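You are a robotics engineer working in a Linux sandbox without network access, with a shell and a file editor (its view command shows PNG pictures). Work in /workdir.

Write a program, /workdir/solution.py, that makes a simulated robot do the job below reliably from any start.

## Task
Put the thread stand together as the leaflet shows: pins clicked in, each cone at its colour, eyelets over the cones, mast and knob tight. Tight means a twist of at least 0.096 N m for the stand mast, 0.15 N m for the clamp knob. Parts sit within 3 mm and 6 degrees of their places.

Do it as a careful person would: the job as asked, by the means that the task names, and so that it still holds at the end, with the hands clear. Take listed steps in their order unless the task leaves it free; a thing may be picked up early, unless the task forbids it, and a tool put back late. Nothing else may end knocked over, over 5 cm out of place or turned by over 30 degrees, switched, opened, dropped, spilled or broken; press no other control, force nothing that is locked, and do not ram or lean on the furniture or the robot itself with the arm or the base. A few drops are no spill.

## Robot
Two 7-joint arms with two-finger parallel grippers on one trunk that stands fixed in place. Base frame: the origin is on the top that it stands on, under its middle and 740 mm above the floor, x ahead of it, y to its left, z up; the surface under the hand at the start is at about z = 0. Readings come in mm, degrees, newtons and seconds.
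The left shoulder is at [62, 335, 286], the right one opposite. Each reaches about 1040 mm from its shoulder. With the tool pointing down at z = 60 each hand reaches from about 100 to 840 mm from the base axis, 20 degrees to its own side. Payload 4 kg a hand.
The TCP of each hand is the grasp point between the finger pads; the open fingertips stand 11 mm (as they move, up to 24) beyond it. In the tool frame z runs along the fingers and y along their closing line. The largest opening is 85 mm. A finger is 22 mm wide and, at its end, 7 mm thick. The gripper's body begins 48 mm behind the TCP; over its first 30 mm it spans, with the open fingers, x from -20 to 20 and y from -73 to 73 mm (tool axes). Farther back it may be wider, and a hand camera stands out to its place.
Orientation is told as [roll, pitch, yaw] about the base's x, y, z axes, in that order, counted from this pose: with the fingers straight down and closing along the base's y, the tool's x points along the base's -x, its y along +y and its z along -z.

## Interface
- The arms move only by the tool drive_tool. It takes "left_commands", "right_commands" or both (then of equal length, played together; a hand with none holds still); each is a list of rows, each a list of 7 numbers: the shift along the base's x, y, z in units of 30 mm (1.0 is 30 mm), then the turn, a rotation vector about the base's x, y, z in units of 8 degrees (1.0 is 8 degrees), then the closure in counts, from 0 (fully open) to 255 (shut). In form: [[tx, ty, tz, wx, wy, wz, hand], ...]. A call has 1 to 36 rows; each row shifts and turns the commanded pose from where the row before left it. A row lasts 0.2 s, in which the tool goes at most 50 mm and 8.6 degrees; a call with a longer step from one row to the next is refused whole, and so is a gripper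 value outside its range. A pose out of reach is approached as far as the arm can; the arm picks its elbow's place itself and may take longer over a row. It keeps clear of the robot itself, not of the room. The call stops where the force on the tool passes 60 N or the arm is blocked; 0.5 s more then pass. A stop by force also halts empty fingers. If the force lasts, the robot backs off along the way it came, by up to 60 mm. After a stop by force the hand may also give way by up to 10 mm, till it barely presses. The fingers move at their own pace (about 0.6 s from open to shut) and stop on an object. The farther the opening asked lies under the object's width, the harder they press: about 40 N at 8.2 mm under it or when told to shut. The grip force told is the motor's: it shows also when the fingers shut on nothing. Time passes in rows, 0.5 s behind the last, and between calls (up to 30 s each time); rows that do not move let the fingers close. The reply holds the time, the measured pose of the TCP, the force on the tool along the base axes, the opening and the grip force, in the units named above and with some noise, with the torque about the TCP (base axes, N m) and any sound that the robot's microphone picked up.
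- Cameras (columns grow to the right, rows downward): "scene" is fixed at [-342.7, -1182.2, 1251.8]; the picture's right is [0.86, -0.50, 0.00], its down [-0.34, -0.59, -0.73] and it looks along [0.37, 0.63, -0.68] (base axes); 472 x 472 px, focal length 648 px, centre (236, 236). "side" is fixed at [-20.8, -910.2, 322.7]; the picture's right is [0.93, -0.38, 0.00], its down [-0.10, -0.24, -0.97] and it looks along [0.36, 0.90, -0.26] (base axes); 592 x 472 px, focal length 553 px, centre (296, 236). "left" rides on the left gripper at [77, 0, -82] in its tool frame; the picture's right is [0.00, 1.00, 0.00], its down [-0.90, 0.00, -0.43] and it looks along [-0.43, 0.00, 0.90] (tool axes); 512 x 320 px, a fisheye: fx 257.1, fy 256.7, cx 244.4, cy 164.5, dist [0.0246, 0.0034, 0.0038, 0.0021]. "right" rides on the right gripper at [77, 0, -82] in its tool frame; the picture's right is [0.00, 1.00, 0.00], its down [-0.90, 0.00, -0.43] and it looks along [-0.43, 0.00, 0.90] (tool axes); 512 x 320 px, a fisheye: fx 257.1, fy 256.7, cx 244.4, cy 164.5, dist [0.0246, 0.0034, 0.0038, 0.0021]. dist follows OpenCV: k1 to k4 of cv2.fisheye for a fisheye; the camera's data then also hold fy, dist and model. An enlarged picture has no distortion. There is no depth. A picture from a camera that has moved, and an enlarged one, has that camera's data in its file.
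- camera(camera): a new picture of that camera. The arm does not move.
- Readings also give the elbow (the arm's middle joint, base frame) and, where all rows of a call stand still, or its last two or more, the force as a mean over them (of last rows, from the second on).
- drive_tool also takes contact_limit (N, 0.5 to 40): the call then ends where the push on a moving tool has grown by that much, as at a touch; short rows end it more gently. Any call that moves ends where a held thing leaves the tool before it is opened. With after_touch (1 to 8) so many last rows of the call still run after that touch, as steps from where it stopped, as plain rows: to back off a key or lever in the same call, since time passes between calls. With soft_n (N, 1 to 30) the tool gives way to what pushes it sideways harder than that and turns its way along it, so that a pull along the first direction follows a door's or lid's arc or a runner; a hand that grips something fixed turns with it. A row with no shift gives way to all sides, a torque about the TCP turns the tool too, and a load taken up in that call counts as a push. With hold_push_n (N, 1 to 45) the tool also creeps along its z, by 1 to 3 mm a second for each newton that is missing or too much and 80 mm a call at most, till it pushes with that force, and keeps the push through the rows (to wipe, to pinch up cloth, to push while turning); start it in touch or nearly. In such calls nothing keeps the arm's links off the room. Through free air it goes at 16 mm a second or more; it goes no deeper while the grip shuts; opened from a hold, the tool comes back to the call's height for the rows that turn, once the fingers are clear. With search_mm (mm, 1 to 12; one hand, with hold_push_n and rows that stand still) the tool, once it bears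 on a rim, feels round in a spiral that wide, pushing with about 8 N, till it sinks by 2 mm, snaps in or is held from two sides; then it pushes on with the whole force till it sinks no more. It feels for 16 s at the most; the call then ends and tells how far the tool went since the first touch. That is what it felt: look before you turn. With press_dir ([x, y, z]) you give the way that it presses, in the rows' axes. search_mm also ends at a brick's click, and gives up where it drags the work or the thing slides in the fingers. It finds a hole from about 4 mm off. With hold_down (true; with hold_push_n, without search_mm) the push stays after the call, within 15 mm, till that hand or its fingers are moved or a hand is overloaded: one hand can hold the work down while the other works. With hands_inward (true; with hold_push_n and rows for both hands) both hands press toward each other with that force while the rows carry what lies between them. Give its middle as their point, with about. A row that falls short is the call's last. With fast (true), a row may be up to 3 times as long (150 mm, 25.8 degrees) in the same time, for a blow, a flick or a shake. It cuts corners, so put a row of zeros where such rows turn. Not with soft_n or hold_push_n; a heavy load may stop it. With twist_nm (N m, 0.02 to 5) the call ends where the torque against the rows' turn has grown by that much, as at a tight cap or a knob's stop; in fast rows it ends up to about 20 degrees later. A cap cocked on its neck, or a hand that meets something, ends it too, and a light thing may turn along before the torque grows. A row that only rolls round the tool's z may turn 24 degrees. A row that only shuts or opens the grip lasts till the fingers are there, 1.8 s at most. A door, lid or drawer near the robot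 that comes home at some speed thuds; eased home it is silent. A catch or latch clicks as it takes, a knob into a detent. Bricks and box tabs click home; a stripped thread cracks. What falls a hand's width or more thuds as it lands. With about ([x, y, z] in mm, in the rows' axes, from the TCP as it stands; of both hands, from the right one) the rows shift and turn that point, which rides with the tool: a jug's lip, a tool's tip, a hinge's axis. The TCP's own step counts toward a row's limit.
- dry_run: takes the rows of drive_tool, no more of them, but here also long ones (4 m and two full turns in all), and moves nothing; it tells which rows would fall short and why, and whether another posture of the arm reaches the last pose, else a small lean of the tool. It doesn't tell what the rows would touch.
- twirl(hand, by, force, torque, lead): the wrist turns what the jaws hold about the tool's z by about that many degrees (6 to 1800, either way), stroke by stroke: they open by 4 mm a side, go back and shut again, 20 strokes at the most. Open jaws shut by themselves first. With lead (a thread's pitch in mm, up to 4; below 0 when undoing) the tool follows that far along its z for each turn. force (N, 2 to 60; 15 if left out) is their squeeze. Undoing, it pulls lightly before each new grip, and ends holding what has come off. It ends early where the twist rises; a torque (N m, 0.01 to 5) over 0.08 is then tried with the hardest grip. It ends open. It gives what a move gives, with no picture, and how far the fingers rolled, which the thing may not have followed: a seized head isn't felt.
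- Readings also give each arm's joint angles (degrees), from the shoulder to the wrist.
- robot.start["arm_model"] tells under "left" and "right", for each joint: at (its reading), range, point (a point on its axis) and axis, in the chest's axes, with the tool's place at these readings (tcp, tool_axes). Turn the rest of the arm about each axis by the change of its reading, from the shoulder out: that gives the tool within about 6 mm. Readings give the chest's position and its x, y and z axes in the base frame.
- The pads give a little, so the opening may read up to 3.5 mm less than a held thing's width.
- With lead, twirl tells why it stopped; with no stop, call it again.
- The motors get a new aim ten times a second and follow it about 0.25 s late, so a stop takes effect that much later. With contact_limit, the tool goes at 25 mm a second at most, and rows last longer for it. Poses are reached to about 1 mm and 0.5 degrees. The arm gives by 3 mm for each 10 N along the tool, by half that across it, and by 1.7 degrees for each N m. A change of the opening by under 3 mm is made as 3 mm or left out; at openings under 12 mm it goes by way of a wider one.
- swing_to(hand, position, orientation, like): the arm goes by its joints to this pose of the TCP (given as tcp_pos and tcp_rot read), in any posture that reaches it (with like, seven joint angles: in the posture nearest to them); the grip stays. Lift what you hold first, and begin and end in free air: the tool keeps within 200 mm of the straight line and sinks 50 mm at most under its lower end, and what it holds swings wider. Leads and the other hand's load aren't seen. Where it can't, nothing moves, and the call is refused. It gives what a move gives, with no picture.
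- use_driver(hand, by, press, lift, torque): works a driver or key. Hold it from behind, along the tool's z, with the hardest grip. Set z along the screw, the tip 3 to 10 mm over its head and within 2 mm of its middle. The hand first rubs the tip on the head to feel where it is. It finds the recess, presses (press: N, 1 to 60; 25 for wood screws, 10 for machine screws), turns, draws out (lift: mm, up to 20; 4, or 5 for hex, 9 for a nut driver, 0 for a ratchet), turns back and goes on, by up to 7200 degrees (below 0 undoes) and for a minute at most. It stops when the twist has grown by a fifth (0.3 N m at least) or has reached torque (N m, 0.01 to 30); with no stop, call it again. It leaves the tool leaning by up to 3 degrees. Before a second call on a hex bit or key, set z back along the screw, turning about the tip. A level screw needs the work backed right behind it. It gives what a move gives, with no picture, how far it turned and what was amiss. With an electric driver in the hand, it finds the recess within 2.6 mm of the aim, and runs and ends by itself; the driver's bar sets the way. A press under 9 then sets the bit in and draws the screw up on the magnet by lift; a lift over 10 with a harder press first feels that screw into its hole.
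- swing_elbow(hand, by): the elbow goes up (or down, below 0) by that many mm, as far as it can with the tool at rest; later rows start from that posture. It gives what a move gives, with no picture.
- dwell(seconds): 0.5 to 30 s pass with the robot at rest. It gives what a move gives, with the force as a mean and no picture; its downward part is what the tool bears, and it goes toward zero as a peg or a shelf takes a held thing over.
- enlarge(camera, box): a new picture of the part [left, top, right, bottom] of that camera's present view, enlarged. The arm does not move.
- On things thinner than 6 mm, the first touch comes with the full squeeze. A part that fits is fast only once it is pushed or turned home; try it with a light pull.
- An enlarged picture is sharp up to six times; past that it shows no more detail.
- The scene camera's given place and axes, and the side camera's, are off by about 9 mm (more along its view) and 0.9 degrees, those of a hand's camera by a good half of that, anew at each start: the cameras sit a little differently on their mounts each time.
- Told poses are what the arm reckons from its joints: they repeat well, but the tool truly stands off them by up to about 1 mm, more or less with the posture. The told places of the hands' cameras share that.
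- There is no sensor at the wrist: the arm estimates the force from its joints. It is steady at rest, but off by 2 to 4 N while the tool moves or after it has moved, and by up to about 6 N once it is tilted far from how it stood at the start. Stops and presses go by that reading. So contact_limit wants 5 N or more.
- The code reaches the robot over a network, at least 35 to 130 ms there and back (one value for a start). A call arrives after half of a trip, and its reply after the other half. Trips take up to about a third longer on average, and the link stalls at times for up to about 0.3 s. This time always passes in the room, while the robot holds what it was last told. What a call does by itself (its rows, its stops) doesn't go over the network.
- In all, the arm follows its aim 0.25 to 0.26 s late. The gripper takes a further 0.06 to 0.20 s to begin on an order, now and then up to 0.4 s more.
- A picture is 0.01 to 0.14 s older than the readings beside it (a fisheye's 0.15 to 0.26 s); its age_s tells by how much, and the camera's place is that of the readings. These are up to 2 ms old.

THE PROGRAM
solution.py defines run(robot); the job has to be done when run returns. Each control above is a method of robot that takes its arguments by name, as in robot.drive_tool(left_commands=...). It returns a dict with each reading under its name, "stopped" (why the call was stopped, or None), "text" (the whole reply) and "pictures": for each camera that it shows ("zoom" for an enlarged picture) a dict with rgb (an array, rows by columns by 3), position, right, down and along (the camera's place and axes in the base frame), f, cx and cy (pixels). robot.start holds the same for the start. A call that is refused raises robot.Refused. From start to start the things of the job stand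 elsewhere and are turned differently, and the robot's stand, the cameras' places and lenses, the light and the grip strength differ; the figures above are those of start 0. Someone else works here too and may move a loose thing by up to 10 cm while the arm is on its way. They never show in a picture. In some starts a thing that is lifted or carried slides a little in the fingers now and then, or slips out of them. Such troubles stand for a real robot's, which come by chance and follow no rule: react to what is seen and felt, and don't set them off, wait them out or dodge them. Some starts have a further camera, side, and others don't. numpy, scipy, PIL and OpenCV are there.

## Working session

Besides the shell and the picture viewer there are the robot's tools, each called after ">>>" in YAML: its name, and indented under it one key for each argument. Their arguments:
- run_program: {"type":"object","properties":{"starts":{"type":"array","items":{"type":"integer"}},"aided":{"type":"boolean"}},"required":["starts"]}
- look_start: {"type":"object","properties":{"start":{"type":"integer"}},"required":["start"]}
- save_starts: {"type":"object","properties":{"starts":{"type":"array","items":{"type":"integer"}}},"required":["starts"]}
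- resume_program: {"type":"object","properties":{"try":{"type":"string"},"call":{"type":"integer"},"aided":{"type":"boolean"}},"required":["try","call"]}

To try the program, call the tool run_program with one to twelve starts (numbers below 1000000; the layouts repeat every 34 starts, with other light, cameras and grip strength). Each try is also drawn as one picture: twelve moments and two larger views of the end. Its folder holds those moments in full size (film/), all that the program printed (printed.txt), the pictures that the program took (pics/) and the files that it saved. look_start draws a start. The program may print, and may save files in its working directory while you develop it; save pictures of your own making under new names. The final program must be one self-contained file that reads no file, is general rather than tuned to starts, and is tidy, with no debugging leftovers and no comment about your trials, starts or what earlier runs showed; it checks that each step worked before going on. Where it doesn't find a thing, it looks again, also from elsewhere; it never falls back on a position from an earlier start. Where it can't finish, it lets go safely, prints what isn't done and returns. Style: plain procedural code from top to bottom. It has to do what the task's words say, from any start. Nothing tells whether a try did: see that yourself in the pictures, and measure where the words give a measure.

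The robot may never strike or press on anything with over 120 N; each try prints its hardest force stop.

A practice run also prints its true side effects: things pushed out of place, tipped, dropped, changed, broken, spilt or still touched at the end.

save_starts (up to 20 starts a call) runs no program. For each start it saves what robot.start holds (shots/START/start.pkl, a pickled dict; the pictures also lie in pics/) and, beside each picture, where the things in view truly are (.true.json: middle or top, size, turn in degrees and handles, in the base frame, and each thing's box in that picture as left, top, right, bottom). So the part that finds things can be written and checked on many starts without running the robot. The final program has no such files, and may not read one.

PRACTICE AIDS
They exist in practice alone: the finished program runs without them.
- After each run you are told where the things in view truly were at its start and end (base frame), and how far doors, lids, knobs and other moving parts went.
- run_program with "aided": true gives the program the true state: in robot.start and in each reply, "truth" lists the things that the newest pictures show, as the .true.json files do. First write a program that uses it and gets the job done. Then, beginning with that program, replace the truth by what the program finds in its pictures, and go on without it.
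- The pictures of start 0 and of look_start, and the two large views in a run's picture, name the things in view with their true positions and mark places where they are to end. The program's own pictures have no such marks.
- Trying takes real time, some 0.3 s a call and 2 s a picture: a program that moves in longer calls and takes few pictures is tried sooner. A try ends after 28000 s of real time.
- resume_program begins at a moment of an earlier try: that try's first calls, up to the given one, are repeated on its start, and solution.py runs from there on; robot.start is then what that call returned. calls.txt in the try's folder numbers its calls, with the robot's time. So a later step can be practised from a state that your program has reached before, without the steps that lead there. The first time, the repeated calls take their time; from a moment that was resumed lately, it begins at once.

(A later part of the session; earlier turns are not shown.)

```bash
cd /workdir && wc -l src/*.py && cat build.sh
```

```text
    61 src/00_head.py
   119 src/10_motion.py
    54 src/20_camera.py
   190 src/30_fit.py
   110 src/35_shapes.py
    31 src/40_calibrate.py
   211 src/45_table.py
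   257 src/50_space.py
   113 src/55_moves.py
   260 src/60_search.py
    69 src/65_grip.py
   182 src/68_plan.py
   203 src/70_handle.py
   320 src/80_steps.py
  2180 total
#!/bin/bash
# build.sh [dev extra files...]: without arguments the final program
cd /workdir; cat src/*.py "$@" > solution.py; python3 -m py_compile solution.py && wc -l solution.py
```

```bash
cd /workdir && cat src/80_steps.py
```

```text
# The steps of the job

def choose(job, parts, seat):
    """Which part to take next, with which hand and in which ways, and whether it goes to the seat or to a better spot first.

    A part that was dropped may be in the way, so it has the first turn; on the base it has to go before any other."""
    parts = [thing for thing in parts if thing["on"] in ("table", "rack")]
    parts = [thing for thing in parts if thing["on"] == "table" and on_base(job, thing)] or parts
    choices = [(400.0 * (not thing.get("taken")) + 250.0 * (goal is None), thing, goal)
               for thing in parts for goal in (seat, None)]
    least, best = np.inf, (next((thing for thing in parts if thing["on"] == "table"), None), None, None, None, None)
    for extra, thing, goal in sorted(choices, key=lambda choice: choice[0]):
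        cost, hand, picking, placing = plan(job, thing, goal, least - extra)
        if hand:
            least, best = cost + extra, (thing, hand, picking, placing, goal)
    return best


def take_up(job, hand, thing, picking, placing):
    ease_arm(job, hand)
    make_room(job, hand, picking + placing)
    pick(job, hand, thing, picking)


def make_way(job, thing):
    """Make room round a thing that no hand can take: set a part next to it elsewhere, or else push the thing itself away."""
    solid = cKDTree(solid_of(job, thing))
    parts = [(solid.query(solid_of(job, part))[0].min(), part) for part in job["things"]
             if part is not thing and part["on"] == "table" and part["kind"].split()[-1] in GRIPS]
    for _, part in sorted((entry for entry in parts if entry[0] < 45.0), key=lambda entry: entry[0]):
        _, hand, picking, placing = plan(job, part, None)
        if hand:
            take_up(job, hand, part, picking, placing)
            put_down(job, hand)
            return
    shove(job, thing)


def take_part(job, kind, seat):
    """Get a part of a kind into a hand so that it can go to its seat, if need be by way of a better spot on the table.

    Whatever has been lost is sought first. Gives that part, or the one that turns out to be at the seat already."""
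    for _ in range(6):
        parts = [thing for thing in job["things"] if thing["kind"] == kind and thing["on"] != "stand"]
        for thing in job["things"]:
            wanted = thing["kind"] == kind
            if wanted and thing["on"] in HANDS and plan_place(job, thing["on"], thing, thing["pose"], seat)[0]:
                thing["seat"] = seat
                return thing
            if thing["on"] in HANDS:
                put_down(job, thing["on"])
            if thing["on"] is None and (thing["pose"] is not None or wanted and all(part["on"] is None for part in parts)):
                find_again(job, thing)
        if part_at(job, kind, seat):
            return part_at(job, kind, seat)
        thing, hand, picking, placing, goal = choose(job, parts, seat)
        if thing is None:
            raise Mishap(f"no hand can take the {kind}")
        if hand is None:
            make_way(job, thing)
            continue
        take_up(job, hand, thing, picking, placing)
        if goal is None:
            put_down(job, hand)
    raise Mishap(f"the {kind} cannot be brought to its seat")


def fetch(job, kind, seat):
    """Start a part of a kind into its seat. Gives the hand that still holds it (None if it was there before) and the part."""
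    thing = take_part(job, kind, seat)
    if thing["on"] == "stand":
        return None, thing
    hand = thing["on"]
    entry = bring_over(job, hand, thing, seat)
    job["heard"] = ""
    (thread_pad if kind == "pad" else thread_on)(job, hand, thing, entry)
    return hand, thing


def push_home(job, hand, lowest):
    """Press down in short pushes till a click is heard, the push is hard, or the tool is at its lowest. Tells of the click."""
    for _ in range(24):
        if "snap" in job["heard"] or job["now"][hand + "_force"][2] > 50.0 or tool_pose(job, hand)[0][2] < lowest:
            break
        nudge(job, hand, -3.0 * UP, step=1.0, contact_limit=30.0)
    if "snap" in job["heard"]:
        nudge(job, hand, -1.5 * UP, step=1.0, contact_limit=30.0)
    return "snap" in job["heard"]


def point_at_pin(job, seat, rise):
    """Bring shut fingertips over the pin at a seat. Gives the hand, its pose there and its pose higher up."""
    top = out_of(job["base"]["pose"], np.r_[seat[:2], PIN_TOP + fingertip(0.0)])
    options = [[(top + height * UP, tool_axes(yaw)) for height in (rise, 80.0)] for yaw in np.arange(0.0, 360.0, 15.0)]
    return reach_in(job, empty_hands(job), options, 0.0, seated(job, seat), job["base"])


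def click_pin(job, seat):
    """Push a pin in as it is held; if it does not click so, press on its top with the shut fingertips."""
    hand, pin = fetch(job, "pin", seat)
    if hand:
        pin["fast"] = push_home(job, hand, 55.0)
        let_go(job, hand, pin, seat)
    if pin.get("fast"):
        return
    hand, poses = point_at_pin(job, seat, 9.0)
    job["heard"] = ""
    clicked = push_home(job, hand, poses[0][0][2] - 14.0)
    above_home = tool_pose(job, hand)[0][2] - poses[0][0][2] + 9.0
    lead(job, hand, [poses[-1]], step=15.0)
    pin["fast"] = clicked or abs(above_home) < 1.5
    if not pin["fast"] and above_home < 0.0:
        pin.update(pose=pose_of(job, pin), on=None)
    if not pin["fast"]:
        raise Mishap("the pin does not click in")


def tap_pad(job, seat):
    """A pad that was lost at its pin may be perched on the tip. A light tap levels it, and it slides down."""
    for pad in job["things"]:
        if pad["on"] is None and pad.pop("at tip", False):
            hand, poses = point_at_pin(job, seat, 28.0)
            nudge(job, hand, -27.0 * UP, step=2.0, still=2, contact_limit=5.0)
            lead(job, hand, [poses[-1]], step=15.0)


def stack_part(job, kind, seat):
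    """Lower a pad, an insert or a cone along its pin, which may lean a little, and see that it has come to its seat."""
    tap_pad(job, seat)
    hand, thing = fetch(job, kind, seat)
    if not hand:
        return
    foot = out_of(job["base"]["pose"], seat + shortfall(thing, thing["pose"], seat) * UP)
    share = np.interp(foot[2], [0.0, PIN_TOP], [0.7, 0.0])
    way = (foot - out_of(aimed_pose(job, hand), thing["pose"][0])) * [share, share, 1.0]
    thing.update(on="stand", pose=upright(*seat))
    with contextlib.suppress(Mishap):
        nudge(job, hand, way, step=5.0, still=1, contact_limit=6.0)
        let_go(job, hand, thing, seat)
    confirm(job, hand, thing)


def hold_screw(job, kind, seat):
    """Have a screwed part on its thread and a hand squarely round it, if need be anew. Gives the hand and the part."""
    hand, thing = fetch(job, kind, seat)
    grip, resting = grip_of(thing), seat + SCREWS[kind]["thread"] * UP
    if hand:
        nudge(job, hand, -6.0 * UP, step=1.0, contact_limit=6.0)
        slid = thing["pose"][0][2] - (grip["contact"] - grip["depth"] + fingertip(grip["width"]))
        if abs(level_pitch(thing["pose"])) < 2.0 and abs(slid) < 4.0:
            thing.update(on="stand", pose=upright(*resting))
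            return hand, thing
        let_go(job, hand, thing, resting)
    if not thing.get("fast"):
        thing["pose"] = upright(*resting)
    options = [way[:2] for way in pick_options(job, thing, 0.0)[0][1]]
    hand, _ = reach_in(job, HANDS, options, grip["open"], seated(job, seat), job["base"])
    if not close_on(job, hand, thing):
        thing.update(pose=pose_of(job, thing), on=None)
        raise Mishap(f"the {kind} is not on its thread")
    return hand, thing


def twirl(job, hand, thing, by):
    screw = SCREWS[thing["kind"]]
    torque = screw["torque"] * (1.0 if by > 0 else 2.0)
    reply = call(job, "twirl", hand=hand, by=by, force=20, torque=torque, lead=math.copysign(screw["lead"], by))
    job["aim"][hand], job["opening"][hand] = None, reply[hand + "_opening"]
    thing["turned"] = thing.get("turned", 0.0) + math.copysign(reply["fingers rolled"], by)
    return reply["stopped"] or ""


def screw_tight(job, hand, thing):
    """Turn a part till the twist has risen to its torque, and try again if that comes before the end of its thread.

    After a short first turn the open hand winds back each time, so that its strokes keep off the wrist's end stop."""
    screw, early = SCREWS[thing["kind"]], 0
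    for by in [100] + 7 * [900]:
        stopped = twirl(job, hand, thing, by)
        early += "torque" in stopped
        if "torque" in stopped and (thing["turned"] > 330.0 * screw["thread"] / screw["lead"] or early == 3):
            thing["fast"] = True
            return
        if stopped and "torque" not in stopped:
            break
        roll_wrist(job, hand, -75.0)
    raise Mishap(f"the {thing['kind']} does not get tight")


def screw_mast(job, seat):
    hand, mast = hold_screw(job, "mast", seat)
    screw_tight(job, hand, mast)
    let_go(job, hand, mast, seat)


def measure_bar(job, hand, bar):
    """How far the guide bar is turned from its place over the cones, in degrees."""
    look_at(job, hand, job["base"], 6.0, 0.3)
    askew = heading(confirm(job, hand, bar)[1][:, 0])
    bar["pose"] = upright(*bar["pose"][0], askew)
    return askew


def lay_bar(job, seat):
    hand, bar = fetch(job, "bar", seat)
    if hand:
        above = pose_of(job, bar)[0][2] - out_of(job["base"]["pose"], seat)[2]
        nudge(job, hand, -(above + 1.0) * UP, step=2.0, contact_limit=6.0)
        let_go(job, hand, bar, seat)
        measure_bar(job, hand, bar)


def fork_options(bar):
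    """Ways to straddle an end of the guide bar with the fingers: for each the tool's pose at the bar and drawn back."""
    options = []
    for end, pitch in itertools.product((-1, 1), (-50.0, -45.0, -55.0, -40.0, -60.0)):
        axes = bar[1] @ tool_axes(90.0 + 90.0 * end, pitch)
        pose = (out_of(bar, np.array([80.0 * end, -41.9, -7.0])) - axes @ [11.0, 0.0, fingertip(FORK)], axes)
        options.append([pose, shifted(pose, 45.0 * UP - 20.0 * axes[:, 2])])
    return options


def clamp_bar(job, seat):
    """Tighten the knob while the other hand keeps the guide bar from turning with it, and see that the bar is square."""
    hand, knob = hold_screw(job, "knob", seat)
    bar, helper = part_at(job, "bar", seat), other(hand)
    job["shunned"][hand].append(tool_pose(job, hand))
    _, poses = reach_in(job, [helper], fork_options(pose_of(job, bar)), FORK + 24.0, seated(job, seat), job["base"])
    job["shunned"][hand].pop()
    set_opening(job, helper, FORK)
    if knob.get("fast"):
        twirl(job, hand, knob, -90)
    was, bar["pose"] = pose_of(job, bar), upright(*bar["pose"][0], bar.get("allowance", 0.0))
    poses = [joined(pose_of(job, bar), relative(was, pose)) for pose in poses]
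    lead(job, helper, poses[:1], step=2.0, still=2, contact_limit=8.0)
    screw_tight(job, hand, knob)
    set_opening(job, helper, FORK + 24.0)
    lead(job, helper, poses[1:], step=10.0)
    let_go(job, hand, knob, seat)
    make_room(job, hand, [tool_pose(job, hand)])
    askew = measure_bar(job, hand, bar)
    bar["allowance"] = float(np.clip(bar.get("allowance", 0.0) - askew, -4.0, 4.0))
    bar["tries"] = bar.get("tries", 0) + 1
    if abs(askew) > 0.7 + 0.4 * bar["tries"]:
        raise Mishap(f"the guide bar is {askew:.1f} degrees askew")


def steps(job):
    """The leaflet's steps in their order: what each is called, what does it and with which arguments."""
    marks = list(zip(job["colours"], SEATS))
    work = [(f"the pin at the {colour} mark", click_pin, [np.array([x, 0, 5.0])]) for colour, x in marks]
    for kind, z in (("pad", BASE_TOP), ("insert", 29.0)):
        work += [(f"the {kind} at the {colour} mark", stack_part, [kind, np.array([x, 0, z])]) for colour, x in marks]
    work += [(f"the {colour} cone", stack_part, [colour + " cone", np.array([x, 0, 29.0])]) for colour, x in marks]
    for name, action, z in (("mast", screw_mast, BASE_TOP), ("guide bar", lay_bar, 220.0), ("knob", clamp_bar, 230.0)):
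        work.append(("the " + name, action, [np.array([0, 56.0, z])]))
    return work


def new_job(robot):
    start = robot.start
    kinds = ["base", "leaflet", "rack", "bar", *(colour + " cone" for colour in COLOURS)]
    kinds += 4 * ["pad"] + 4 * ["insert"] + ["knob"] + 4 * ["pin"] + ["mast"]
    things = [{"kind": kind, "on": None, "pose": None} for kind in kinds]
    job = {"robot": robot, "now": start, "heard": "", "things": things, "base": things[0], "edges": [], "walls": [],
           "aim": dict.fromkeys(HANDS), "opening": dict.fromkeys(HANDS, WIDE), "shunned": {hand: [] for hand in HANDS},
           "trail": {hand: [] for hand in HANDS}, "blocked": [], "overviews": 0,
           "shoulder": {}, "mirror": {}, "lens": {}, "mount": {hand: np.zeros(6) for hand in HANDS}}
    for hand in HANDS:
        points = start["arm_model"][hand]["point"]
        job["shoulder"][hand] = np.array([*points[0][:2], points[1][2]]) + start["chest position"]
        job["mirror"][hand] = np.where(np.arange(7) % 2, 1.0, -np.sign(start["arm_model"][hand]["axis"][0][2]))
        take_picture(job, hand)
    return job


def loosen_grips(job):
    """Open fingers that carry nothing but are still shut, so that they take nothing along."""
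    for hand in HANDS:
        if not held_by(job, hand) and (job["now"][hand + "_gripper_force"] > 1.0 or job["now"][hand + "_opening"] < 20.0):
            set_opening(job, hand, min(85.0, job["now"][hand + "_opening"] + 20.0))


def attempt(job, name, action, arguments, tries=8):
    """Do a step, and go on from where it stands when something goes wrong. Tells whether it is done."""
    job.update(shunned={hand: [] for hand in HANDS}, blocked=[])
    for _ in range(tries):
        try:
            loosen_grips(job)
            action(job, *arguments)
            return True
        except Mishap as mishap:
            print(f"{name}: {mishap}")
    return False


def park(job, hand):
    """Put down whatever is still held and take the hand well clear."""
    if held_by(job, hand):
        put_down(job, hand)
    home = from_polar(job, hand, 0.0, 290.0, 780.0)
    make_room(job, hand, [home])
    travel(job, hand, home)


def run(robot):
    job = new_job(robot)
    raise_hands(job)
    if not any(attempt(job, "the first look", survey, [variant], 1) for variant in range(3)):
        print("not done: any of it, for the parts were not found")
        return
    work = steps(job)
    while work and attempt(job, *work[0]):
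        work.pop(0)
    for hand in HANDS:
        attempt(job, "clearing the hands", park, [hand], 3)
    if work:
        print("not done:", ", ".join(name for name, _, _ in work))
```

```bash
cd /workdir && cat src/00_head.py src/10_motion.py src/55_moves.py
```

```text
"""Put the thread stand together as its leaflet shows.

Both hand cameras survey the table and are calibrated on the stand's base. Then the leaflet's steps are done in their
order: pins, felt pads, inserts, cones, mast, guide bar, knob. Each part is measured before it is taken and again in the
hand, and each step is checked. A part that was moved or dropped is sought anew and, if need be, stood up again.

Lengths are in mm and angles in degrees. A pose is a pair of a place and a matrix of axes. All that is known is kept in
the dictionary `job`; a thing in it has a kind, a pose, and what it is on (the table, the rack, the stand, a hand, or
None while it is lost)."""

import contextlib
import heapq
import itertools
import math

import cv2
import numpy as np
from scipy.optimize import least_squares
from scipy.spatial import cKDTree
from scipy.spatial.transform import Rotation

# The robot
HANDS = ("left", "right")
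DOWN = np.diag([-1.0, 1.0, -1.0])
UP = np.array([0.0, 0.0, 1.0])
UPPER_ARM, FOREARM, WRIST = 421.0, 314.0, 309.5
POST_PLATE, POLE = {"box": ([-108, -30, 82], [78, 30, 112])}, np.array([[15.0, 0.0, 110.0], [-215.0, 0.0, 900.0]])
TABLE_REACH = ((-200.0, -720.0), (940.0, 720.0))
REST = 4
WIDE, SLACK_GRIP = 85.2, 0.6

# The stand and the rack, each in its own frame
SEATS = (-120.0, -40.0, 40.0, 120.0)
COLOURS = ("red", "green", "yellow", "blue")
BASE_TOP, PIN_TOP = 20.0, 105.0
RACK_PINS, RACK_MAST = (0.0, 45.0, 90.0, 135.0), 195.0
RACK_WOOD, BASE_BLOCK = {"profile": [(20, 0), (20, 32)]}, {"box": ([-163, -44, 0], [163, 72, 19])}
RODS = ("pin", "mast")
SCREWS = {"mast": {"thread": 4.6, "lead": 1.25, "torque": 0.15}, "knob": {"thread": 5.3, "lead": 1.0, "torque": 0.23}}

# Seeing
CELL = 4.0
FOUND = 0.4
ON_TABLE, TURNING_ON_TABLE = np.eye(6)[[0, 1]], np.eye(6)[[0, 1, 5]]

# Handling. A part is pinched at a height (contact, or one of lying) and a distance aside of its axis, with the
# fingertips some depth below. It goes onto a ring of some radius at the height entry, and is in after the dip.
HOVER, LIFT = 3.5, 95.0
FORK = 12.8
PAD_OPENING = 53.0
PAD_AIMS = [(0.0, 0.0, 0.0), (0.0, 0.0, 0.0), (0.0, 0.8, 0.0), (0.0, -0.8, 0.0), (0.8, 0.0, 0.0), (-0.8, 0.0, 0.0)]
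GRIP_FIELDS = ("contact", "depth", "aside", "lying", "width", "open", "lean", "entry", "ring", "dip")
GRIPS = {
    "pin": (82.0, 18.5, 0.0, (16.0, 30.0, 44.0, 56.0, 70.0, 84.0), 8.0, 28.0, 15.0, BASE_TOP, 4.5, 8.0),
    "pad": (6.5, 5.0, 0.0, (4.5,), 43.0, 74.0, 40.0, PIN_TOP, 3.0, 6.5),
    "insert": (12.0, 6.0, 0.0, (10.0,), 34.0, 54.0, 40.0, PIN_TOP, 3.0, 8.0),
    "cone": (58.0, 6.0, 0.0, (42.0, 56.0), 46.8, 68.0, 40.0, PIN_TOP, None, 8.0),
    "mast": (180.0, 22.4, 0.0, (70.0, 110.0, 145.0, 180.0), 16.0, 36.0, 0.0, 34.0, 3.0, 7.0),
    "bar": (6.0, 4.5, -24.3, (5.0,), 14.0, 36.0, 30.0, 242.0, 2.1, 8.0),
    "knob": (10.0, 6.5, 0.0, (8.0,), 25.6, 48.0, 0.0, 242.0, 2.1, 5.0),
}


# Poses and calls to the robot

class Mishap(Exception):
    """A step did not go as planned."""


def unit(v):
    return v / np.linalg.norm(v, axis=-1, keepdims=True)


def wrap(angle):
    return (angle + 180.0) % 360.0 - 180.0


def heading(v):
    return math.degrees(math.atan2(v[1], v[0]))


def turn(vector):
    """Rotation matrix of a rotation vector given in degrees."""
    return cv2.Rodrigues(np.radians(np.asarray(vector, float)))[0]


def upright(x, y, z=0.0, yaw=0.0):
    """A pose: a place and the axes there."""
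    return np.array([x, y, z], float), turn([0, 0, yaw])


def into(pose, points):
    return (points - pose[0]) @ pose[1]


def out_of(pose, points):
    return points @ pose[1].T + pose[0]


def joined(outer, inner):
    return out_of(outer, inner[0]), outer[1] @ inner[1]


def relative(outer, pose):
    return into(outer, pose[0]), outer[1].T @ pose[1]


def shifted(pose, shift):
    return pose[0] + shift, pose[1]


def tool_axes(yaw, pitch=0.0, roll=0.0):
    return turn([0, 0, yaw]) @ turn([0, pitch, 0]) @ turn([roll, 0, 0]) @ DOWN


def tool_angles(axes):
    """Yaw, pitch and roll of the tool's axes."""
    axes = axes @ DOWN
    return heading(axes[:, 0]), -math.degrees(math.asin(np.clip(axes[2, 0], -1, 1))), heading(axes[2, :0:-1])


def call(job, control, **arguments):
    try:
        reply = getattr(job["robot"], control)(**arguments)
    except job["robot"].Refused as refusal:
        raise Mishap(f"{control} was refused: {refusal}") from refusal
    if "left_tcp_pos" in reply:
        job["now"] = reply
    job["heard"] += " ".join(text for text in reply["text"].splitlines() if text.startswith("heard"))
    return reply


def tool_pose(job, hand):
    roll, pitch, yaw = job["now"][hand + "_tcp_rot"]
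    return np.array(job["now"][hand + "_tcp_pos"], float), tool_axes(yaw, pitch, roll)


def aimed_pose(job, hand):
    """Where the next rows start from: the last pose asked for, or after a stop the measured one."""
    return job["aim"][hand] or tool_pose(job, hand)


def closure(job, hand):
    """The counts for the opening that is asked of a hand."""
    return float(np.interp(job["opening"][hand], [0.0, 7.9, 18.0, 25.2, WIDE], [255.0, 230.0, 200.0, 180.0, 0.0]))


def rows_for(job, hand, poses, step=40.0):
    """Rows that lead the tool through the poses in straight pieces."""
    rows = []
    for (place, axes), (next_place, next_axes) in zip([aimed_pose(job, hand), *poses], poses):
        shift = next_place - place
        twist = Rotation.from_matrix(next_axes @ axes.T).as_rotvec(degrees=True)
        count = max(1, math.ceil(max(np.linalg.norm(shift) / step, np.linalg.norm(twist) / 8.0)))
        rows += [[*(shift / 30.0 / count).tolist(), *(twist / 8.0 / count).tolist(), closure(job, hand)]] * count
    return rows


def drive(job, hand, poses, still=0, step=40.0, **options):
    """Lead the tool through the poses, then stand for some rows."""
    rows = rows_for(job, hand, poses, step) + [[0.0] * 6 + [closure(job, hand)]] * still
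    goal = poses[-1] if poses else aimed_pose(job, hand)
    for first in range(0, len(rows), 36):
        reply = call(job, "drive_tool", **{hand + "_commands": rows[first:first + 36]}, **options)
        if reply["stopped"] or "out of reach" in reply["text"]:
            break
    job["aim"][hand] = None if reply["stopped"] or "out of reach" in reply["text"] else goal
    return reply


def within_reach(job, hand, poses):
    """Whether the robot itself expects to get through the poses."""
    rows = np.array(rows_for(job, hand, poses))
    rows = [[*part[:, :6].sum(axis=0).tolist(), closure(job, hand)] for part in np.array_split(rows, min(len(rows), 36))]
    return f"{hand} hand would fall short" not in call(job, "dry_run", **{hand + "_commands": rows})


def set_opening(job, hand, opening):
    job["opening"][hand] = opening
    return drive(job, hand, [], still=4)


# Moving

def check_hold(job, hand, reply):
    """Notice when what the hand held has gone. A pad is held so lightly that only a picture tells."""
    thing = held_by(job, hand)
    if thing is None:
        return
    pose = pose_of(job, thing)
    if "left the tool" in (reply["stopped"] or ""):
        reply = drive(job, hand, [], still=REST)
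    slack = reply[hand + "_opening"] < 3.0 or reply[hand + "_gripper_force"] < SLACK_GRIP
    if slack and (thing["kind"] != "pad" or measure_grip(job, hand) < 0.55):
        thing.update(pose=pose, on=None)
        set_opening(job, hand, grip_of(thing)["open"] - 4.0)
        raise Mishap(f"the {thing['kind']} slipped out of the {hand} hand")


def lead(job, hand, poses, **options):
    """Drive and check that it went through. Tells whether it ended early at a touch, where one was allowed."""
    for _ in range(4):
        reply = drive(job, hand, poses, **options)
        check_hold(job, hand, reply)
        if "left the tool" not in (reply["stopped"] or ""):
            break
        poses = poses[np.argmin([np.linalg.norm(pose[0] - tool_pose(job, hand)[0]) for pose in poses]):]
    if "contact_limit" in options:
        return bool(reply["stopped"])
    miss = relative(poses[-1], tool_pose(job, hand))
    if reply["stopped"] or max(np.linalg.norm(miss[0]), 100.0 * np.linalg.norm(miss[1] - np.eye(3))) > 6.0:
        job["shunned"][hand].append(poses[-1])
        raise Mishap(f"the {hand} hand did not get there: {reply['stopped'] or 'it fell short'}")
    return False


def nudge(job, hand, shift, **options):
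    return lead(job, hand, [shifted(aimed_pose(job, hand), shift)], **options)


def roll_wrist(job, hand, angle):
    """Turn the tool about its own axis till the wrist's last joint stands at about an angle."""
    (place, axes), roll = aimed_pose(job, hand), (job["now"][hand + "_joint angles"] * job["mirror"][hand])[6]
    lead(job, hand, [(place, axes @ turn([0, 0, (angle - roll) * k / 3])) for k in (1, 2, 3)])


def back_off(job, hand, room):
    """Go a stretch back along the way that the hand came, as far as that is still clear."""
    here, trail, poses = tool_pose(job, hand), job["trail"][hand], []
    while trail and len(poses) < 6 and room(trail[-1]) >= min(15.0, room(here)):
        poses.append(trail.pop())
    if poses and math.dist(poses[0][0], here[0]) < 130.0:
        lead(job, hand, poses, step=20.0)


def travel(job, hand, goal):
    """Go to a pose by a clear way, straight up first from a tight spot, and come to rest."""
    job["aim"][hand] = None
    start, room = tool_pose(job, hand), room_for(job, hand)
    risen = [shifted(start, rise * UP) for rise in np.arange(20.0, 161.0, 20.0)]
    risen = itertools.takewhile(lambda pose: room(pose) > min(4.0, room(start)) - 1.0, risen)
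    roomiest = max([start] + [pose for pose in risen if posture(job, hand, pose)[2] > -10.0],
                   key=lambda pose: min(12.0, room(pose)))
    if roomiest is not start and within_reach(job, hand, [roomiest]):
        lead(job, hand, [roomiest], step=10.0)
    poses = next((poses for poses in routes(job, hand, goal, room) if within_reach(job, hand, poses)), None)
    if poses is None:
        job["shunned"][hand].append(goal)
        back_off(job, hand, room)
        raise Mishap(f"the {hand} hand has no clear way")
    job["trail"][hand] = []
    lead(job, hand, poses, still=REST)
    job["trail"][hand] = [start] + poses


def settle(job, hand, pose, point=np.zeros(3), tolerance=0.5):
    """Bring a point of the tool, which is near the pose, exactly to where the pose puts it.

    The joints move in small steps, so the tool leans a trifle this way and that till it comes to rest there."""
    target = out_of(pose, point)
    for count in range(20):
        miss = out_of(tool_pose(job, hand), point) - target
        if np.linalg.norm(miss[:2]) < tolerance + 0.025 * count and abs(miss[2]) < 0.7:
            return
        axes = turn(0.3 * turn([0, 0, 137.5 * count])[:, 0]) @ pose[1]
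        job["aim"][hand] = shifted(aimed_pose(job, hand), miss / (count + 2.0))
        lead(job, hand, [(target - axes @ point, axes)], still=2)


def ease_arm(job, hand):
    """Bring an elbow that has wandered aside back on top, high above the table."""
    if abs(job["now"][hand + "_joint angles"][2]) > 28.0 and not held_by(job, hand):
        bearing = np.clip(polar(job, hand, aimed_pose(job, hand))[0], -20.0, 20.0)
        pose = from_polar(job, hand, bearing, 340.0, 740.0)
        make_room(job, hand, [pose])
        travel(job, hand, pose)
        joints, angles = posture(job, hand, pose)[0] * job["mirror"][hand], tool_angles(pose[1])[::-1]
        call(job, "swing_to", hand=hand, position=pose[0].tolist(), orientation=list(angles), like=joints.tolist())
        job["aim"][hand] = None


def make_room(job, hand, poses):
    """Park the other hand where it is well clear of this arm at these poses."""
    idle, here = other(hand), tool_pose(job, other(hand))
    busy = cKDTree(np.vstack([arm_points(job, hand, pose, posture(job, hand, pose)[1]) for pose in poses]))
    outward = np.sign(job["shoulder"][idle][1])
    parks = [from_polar(job, idle, outward * bearing, 290.0, 780.0) for bearing in (10.0, 35.0, 60.0, 85.0, 0.0, -8.0)]
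    parks = [pose for pose in parks if clearance(job, pose, 85.0, obstacles(job, arm=hand)) > 25.0]
    arms = [arm_points(job, idle, pose, posture(job, idle, pose)[1]) for pose in parks]
    *crowding, now = (np.exp(-busy.query(points)[0] / 40.0).sum()
                      for points in arms + [arm_points(job, idle, here, np.array(job["now"][idle + "_elbow"]))])
    if parks and (here[0][2] < 400.0 or outward * polar(job, idle, here)[0] < -10.0 or now > 1.1 * min(crowding) + 0.6):
        travel(job, idle, next(pose for pose, crowd in zip(parks, crowding) if crowd < 1.05 * min(crowding) + 0.3))
```

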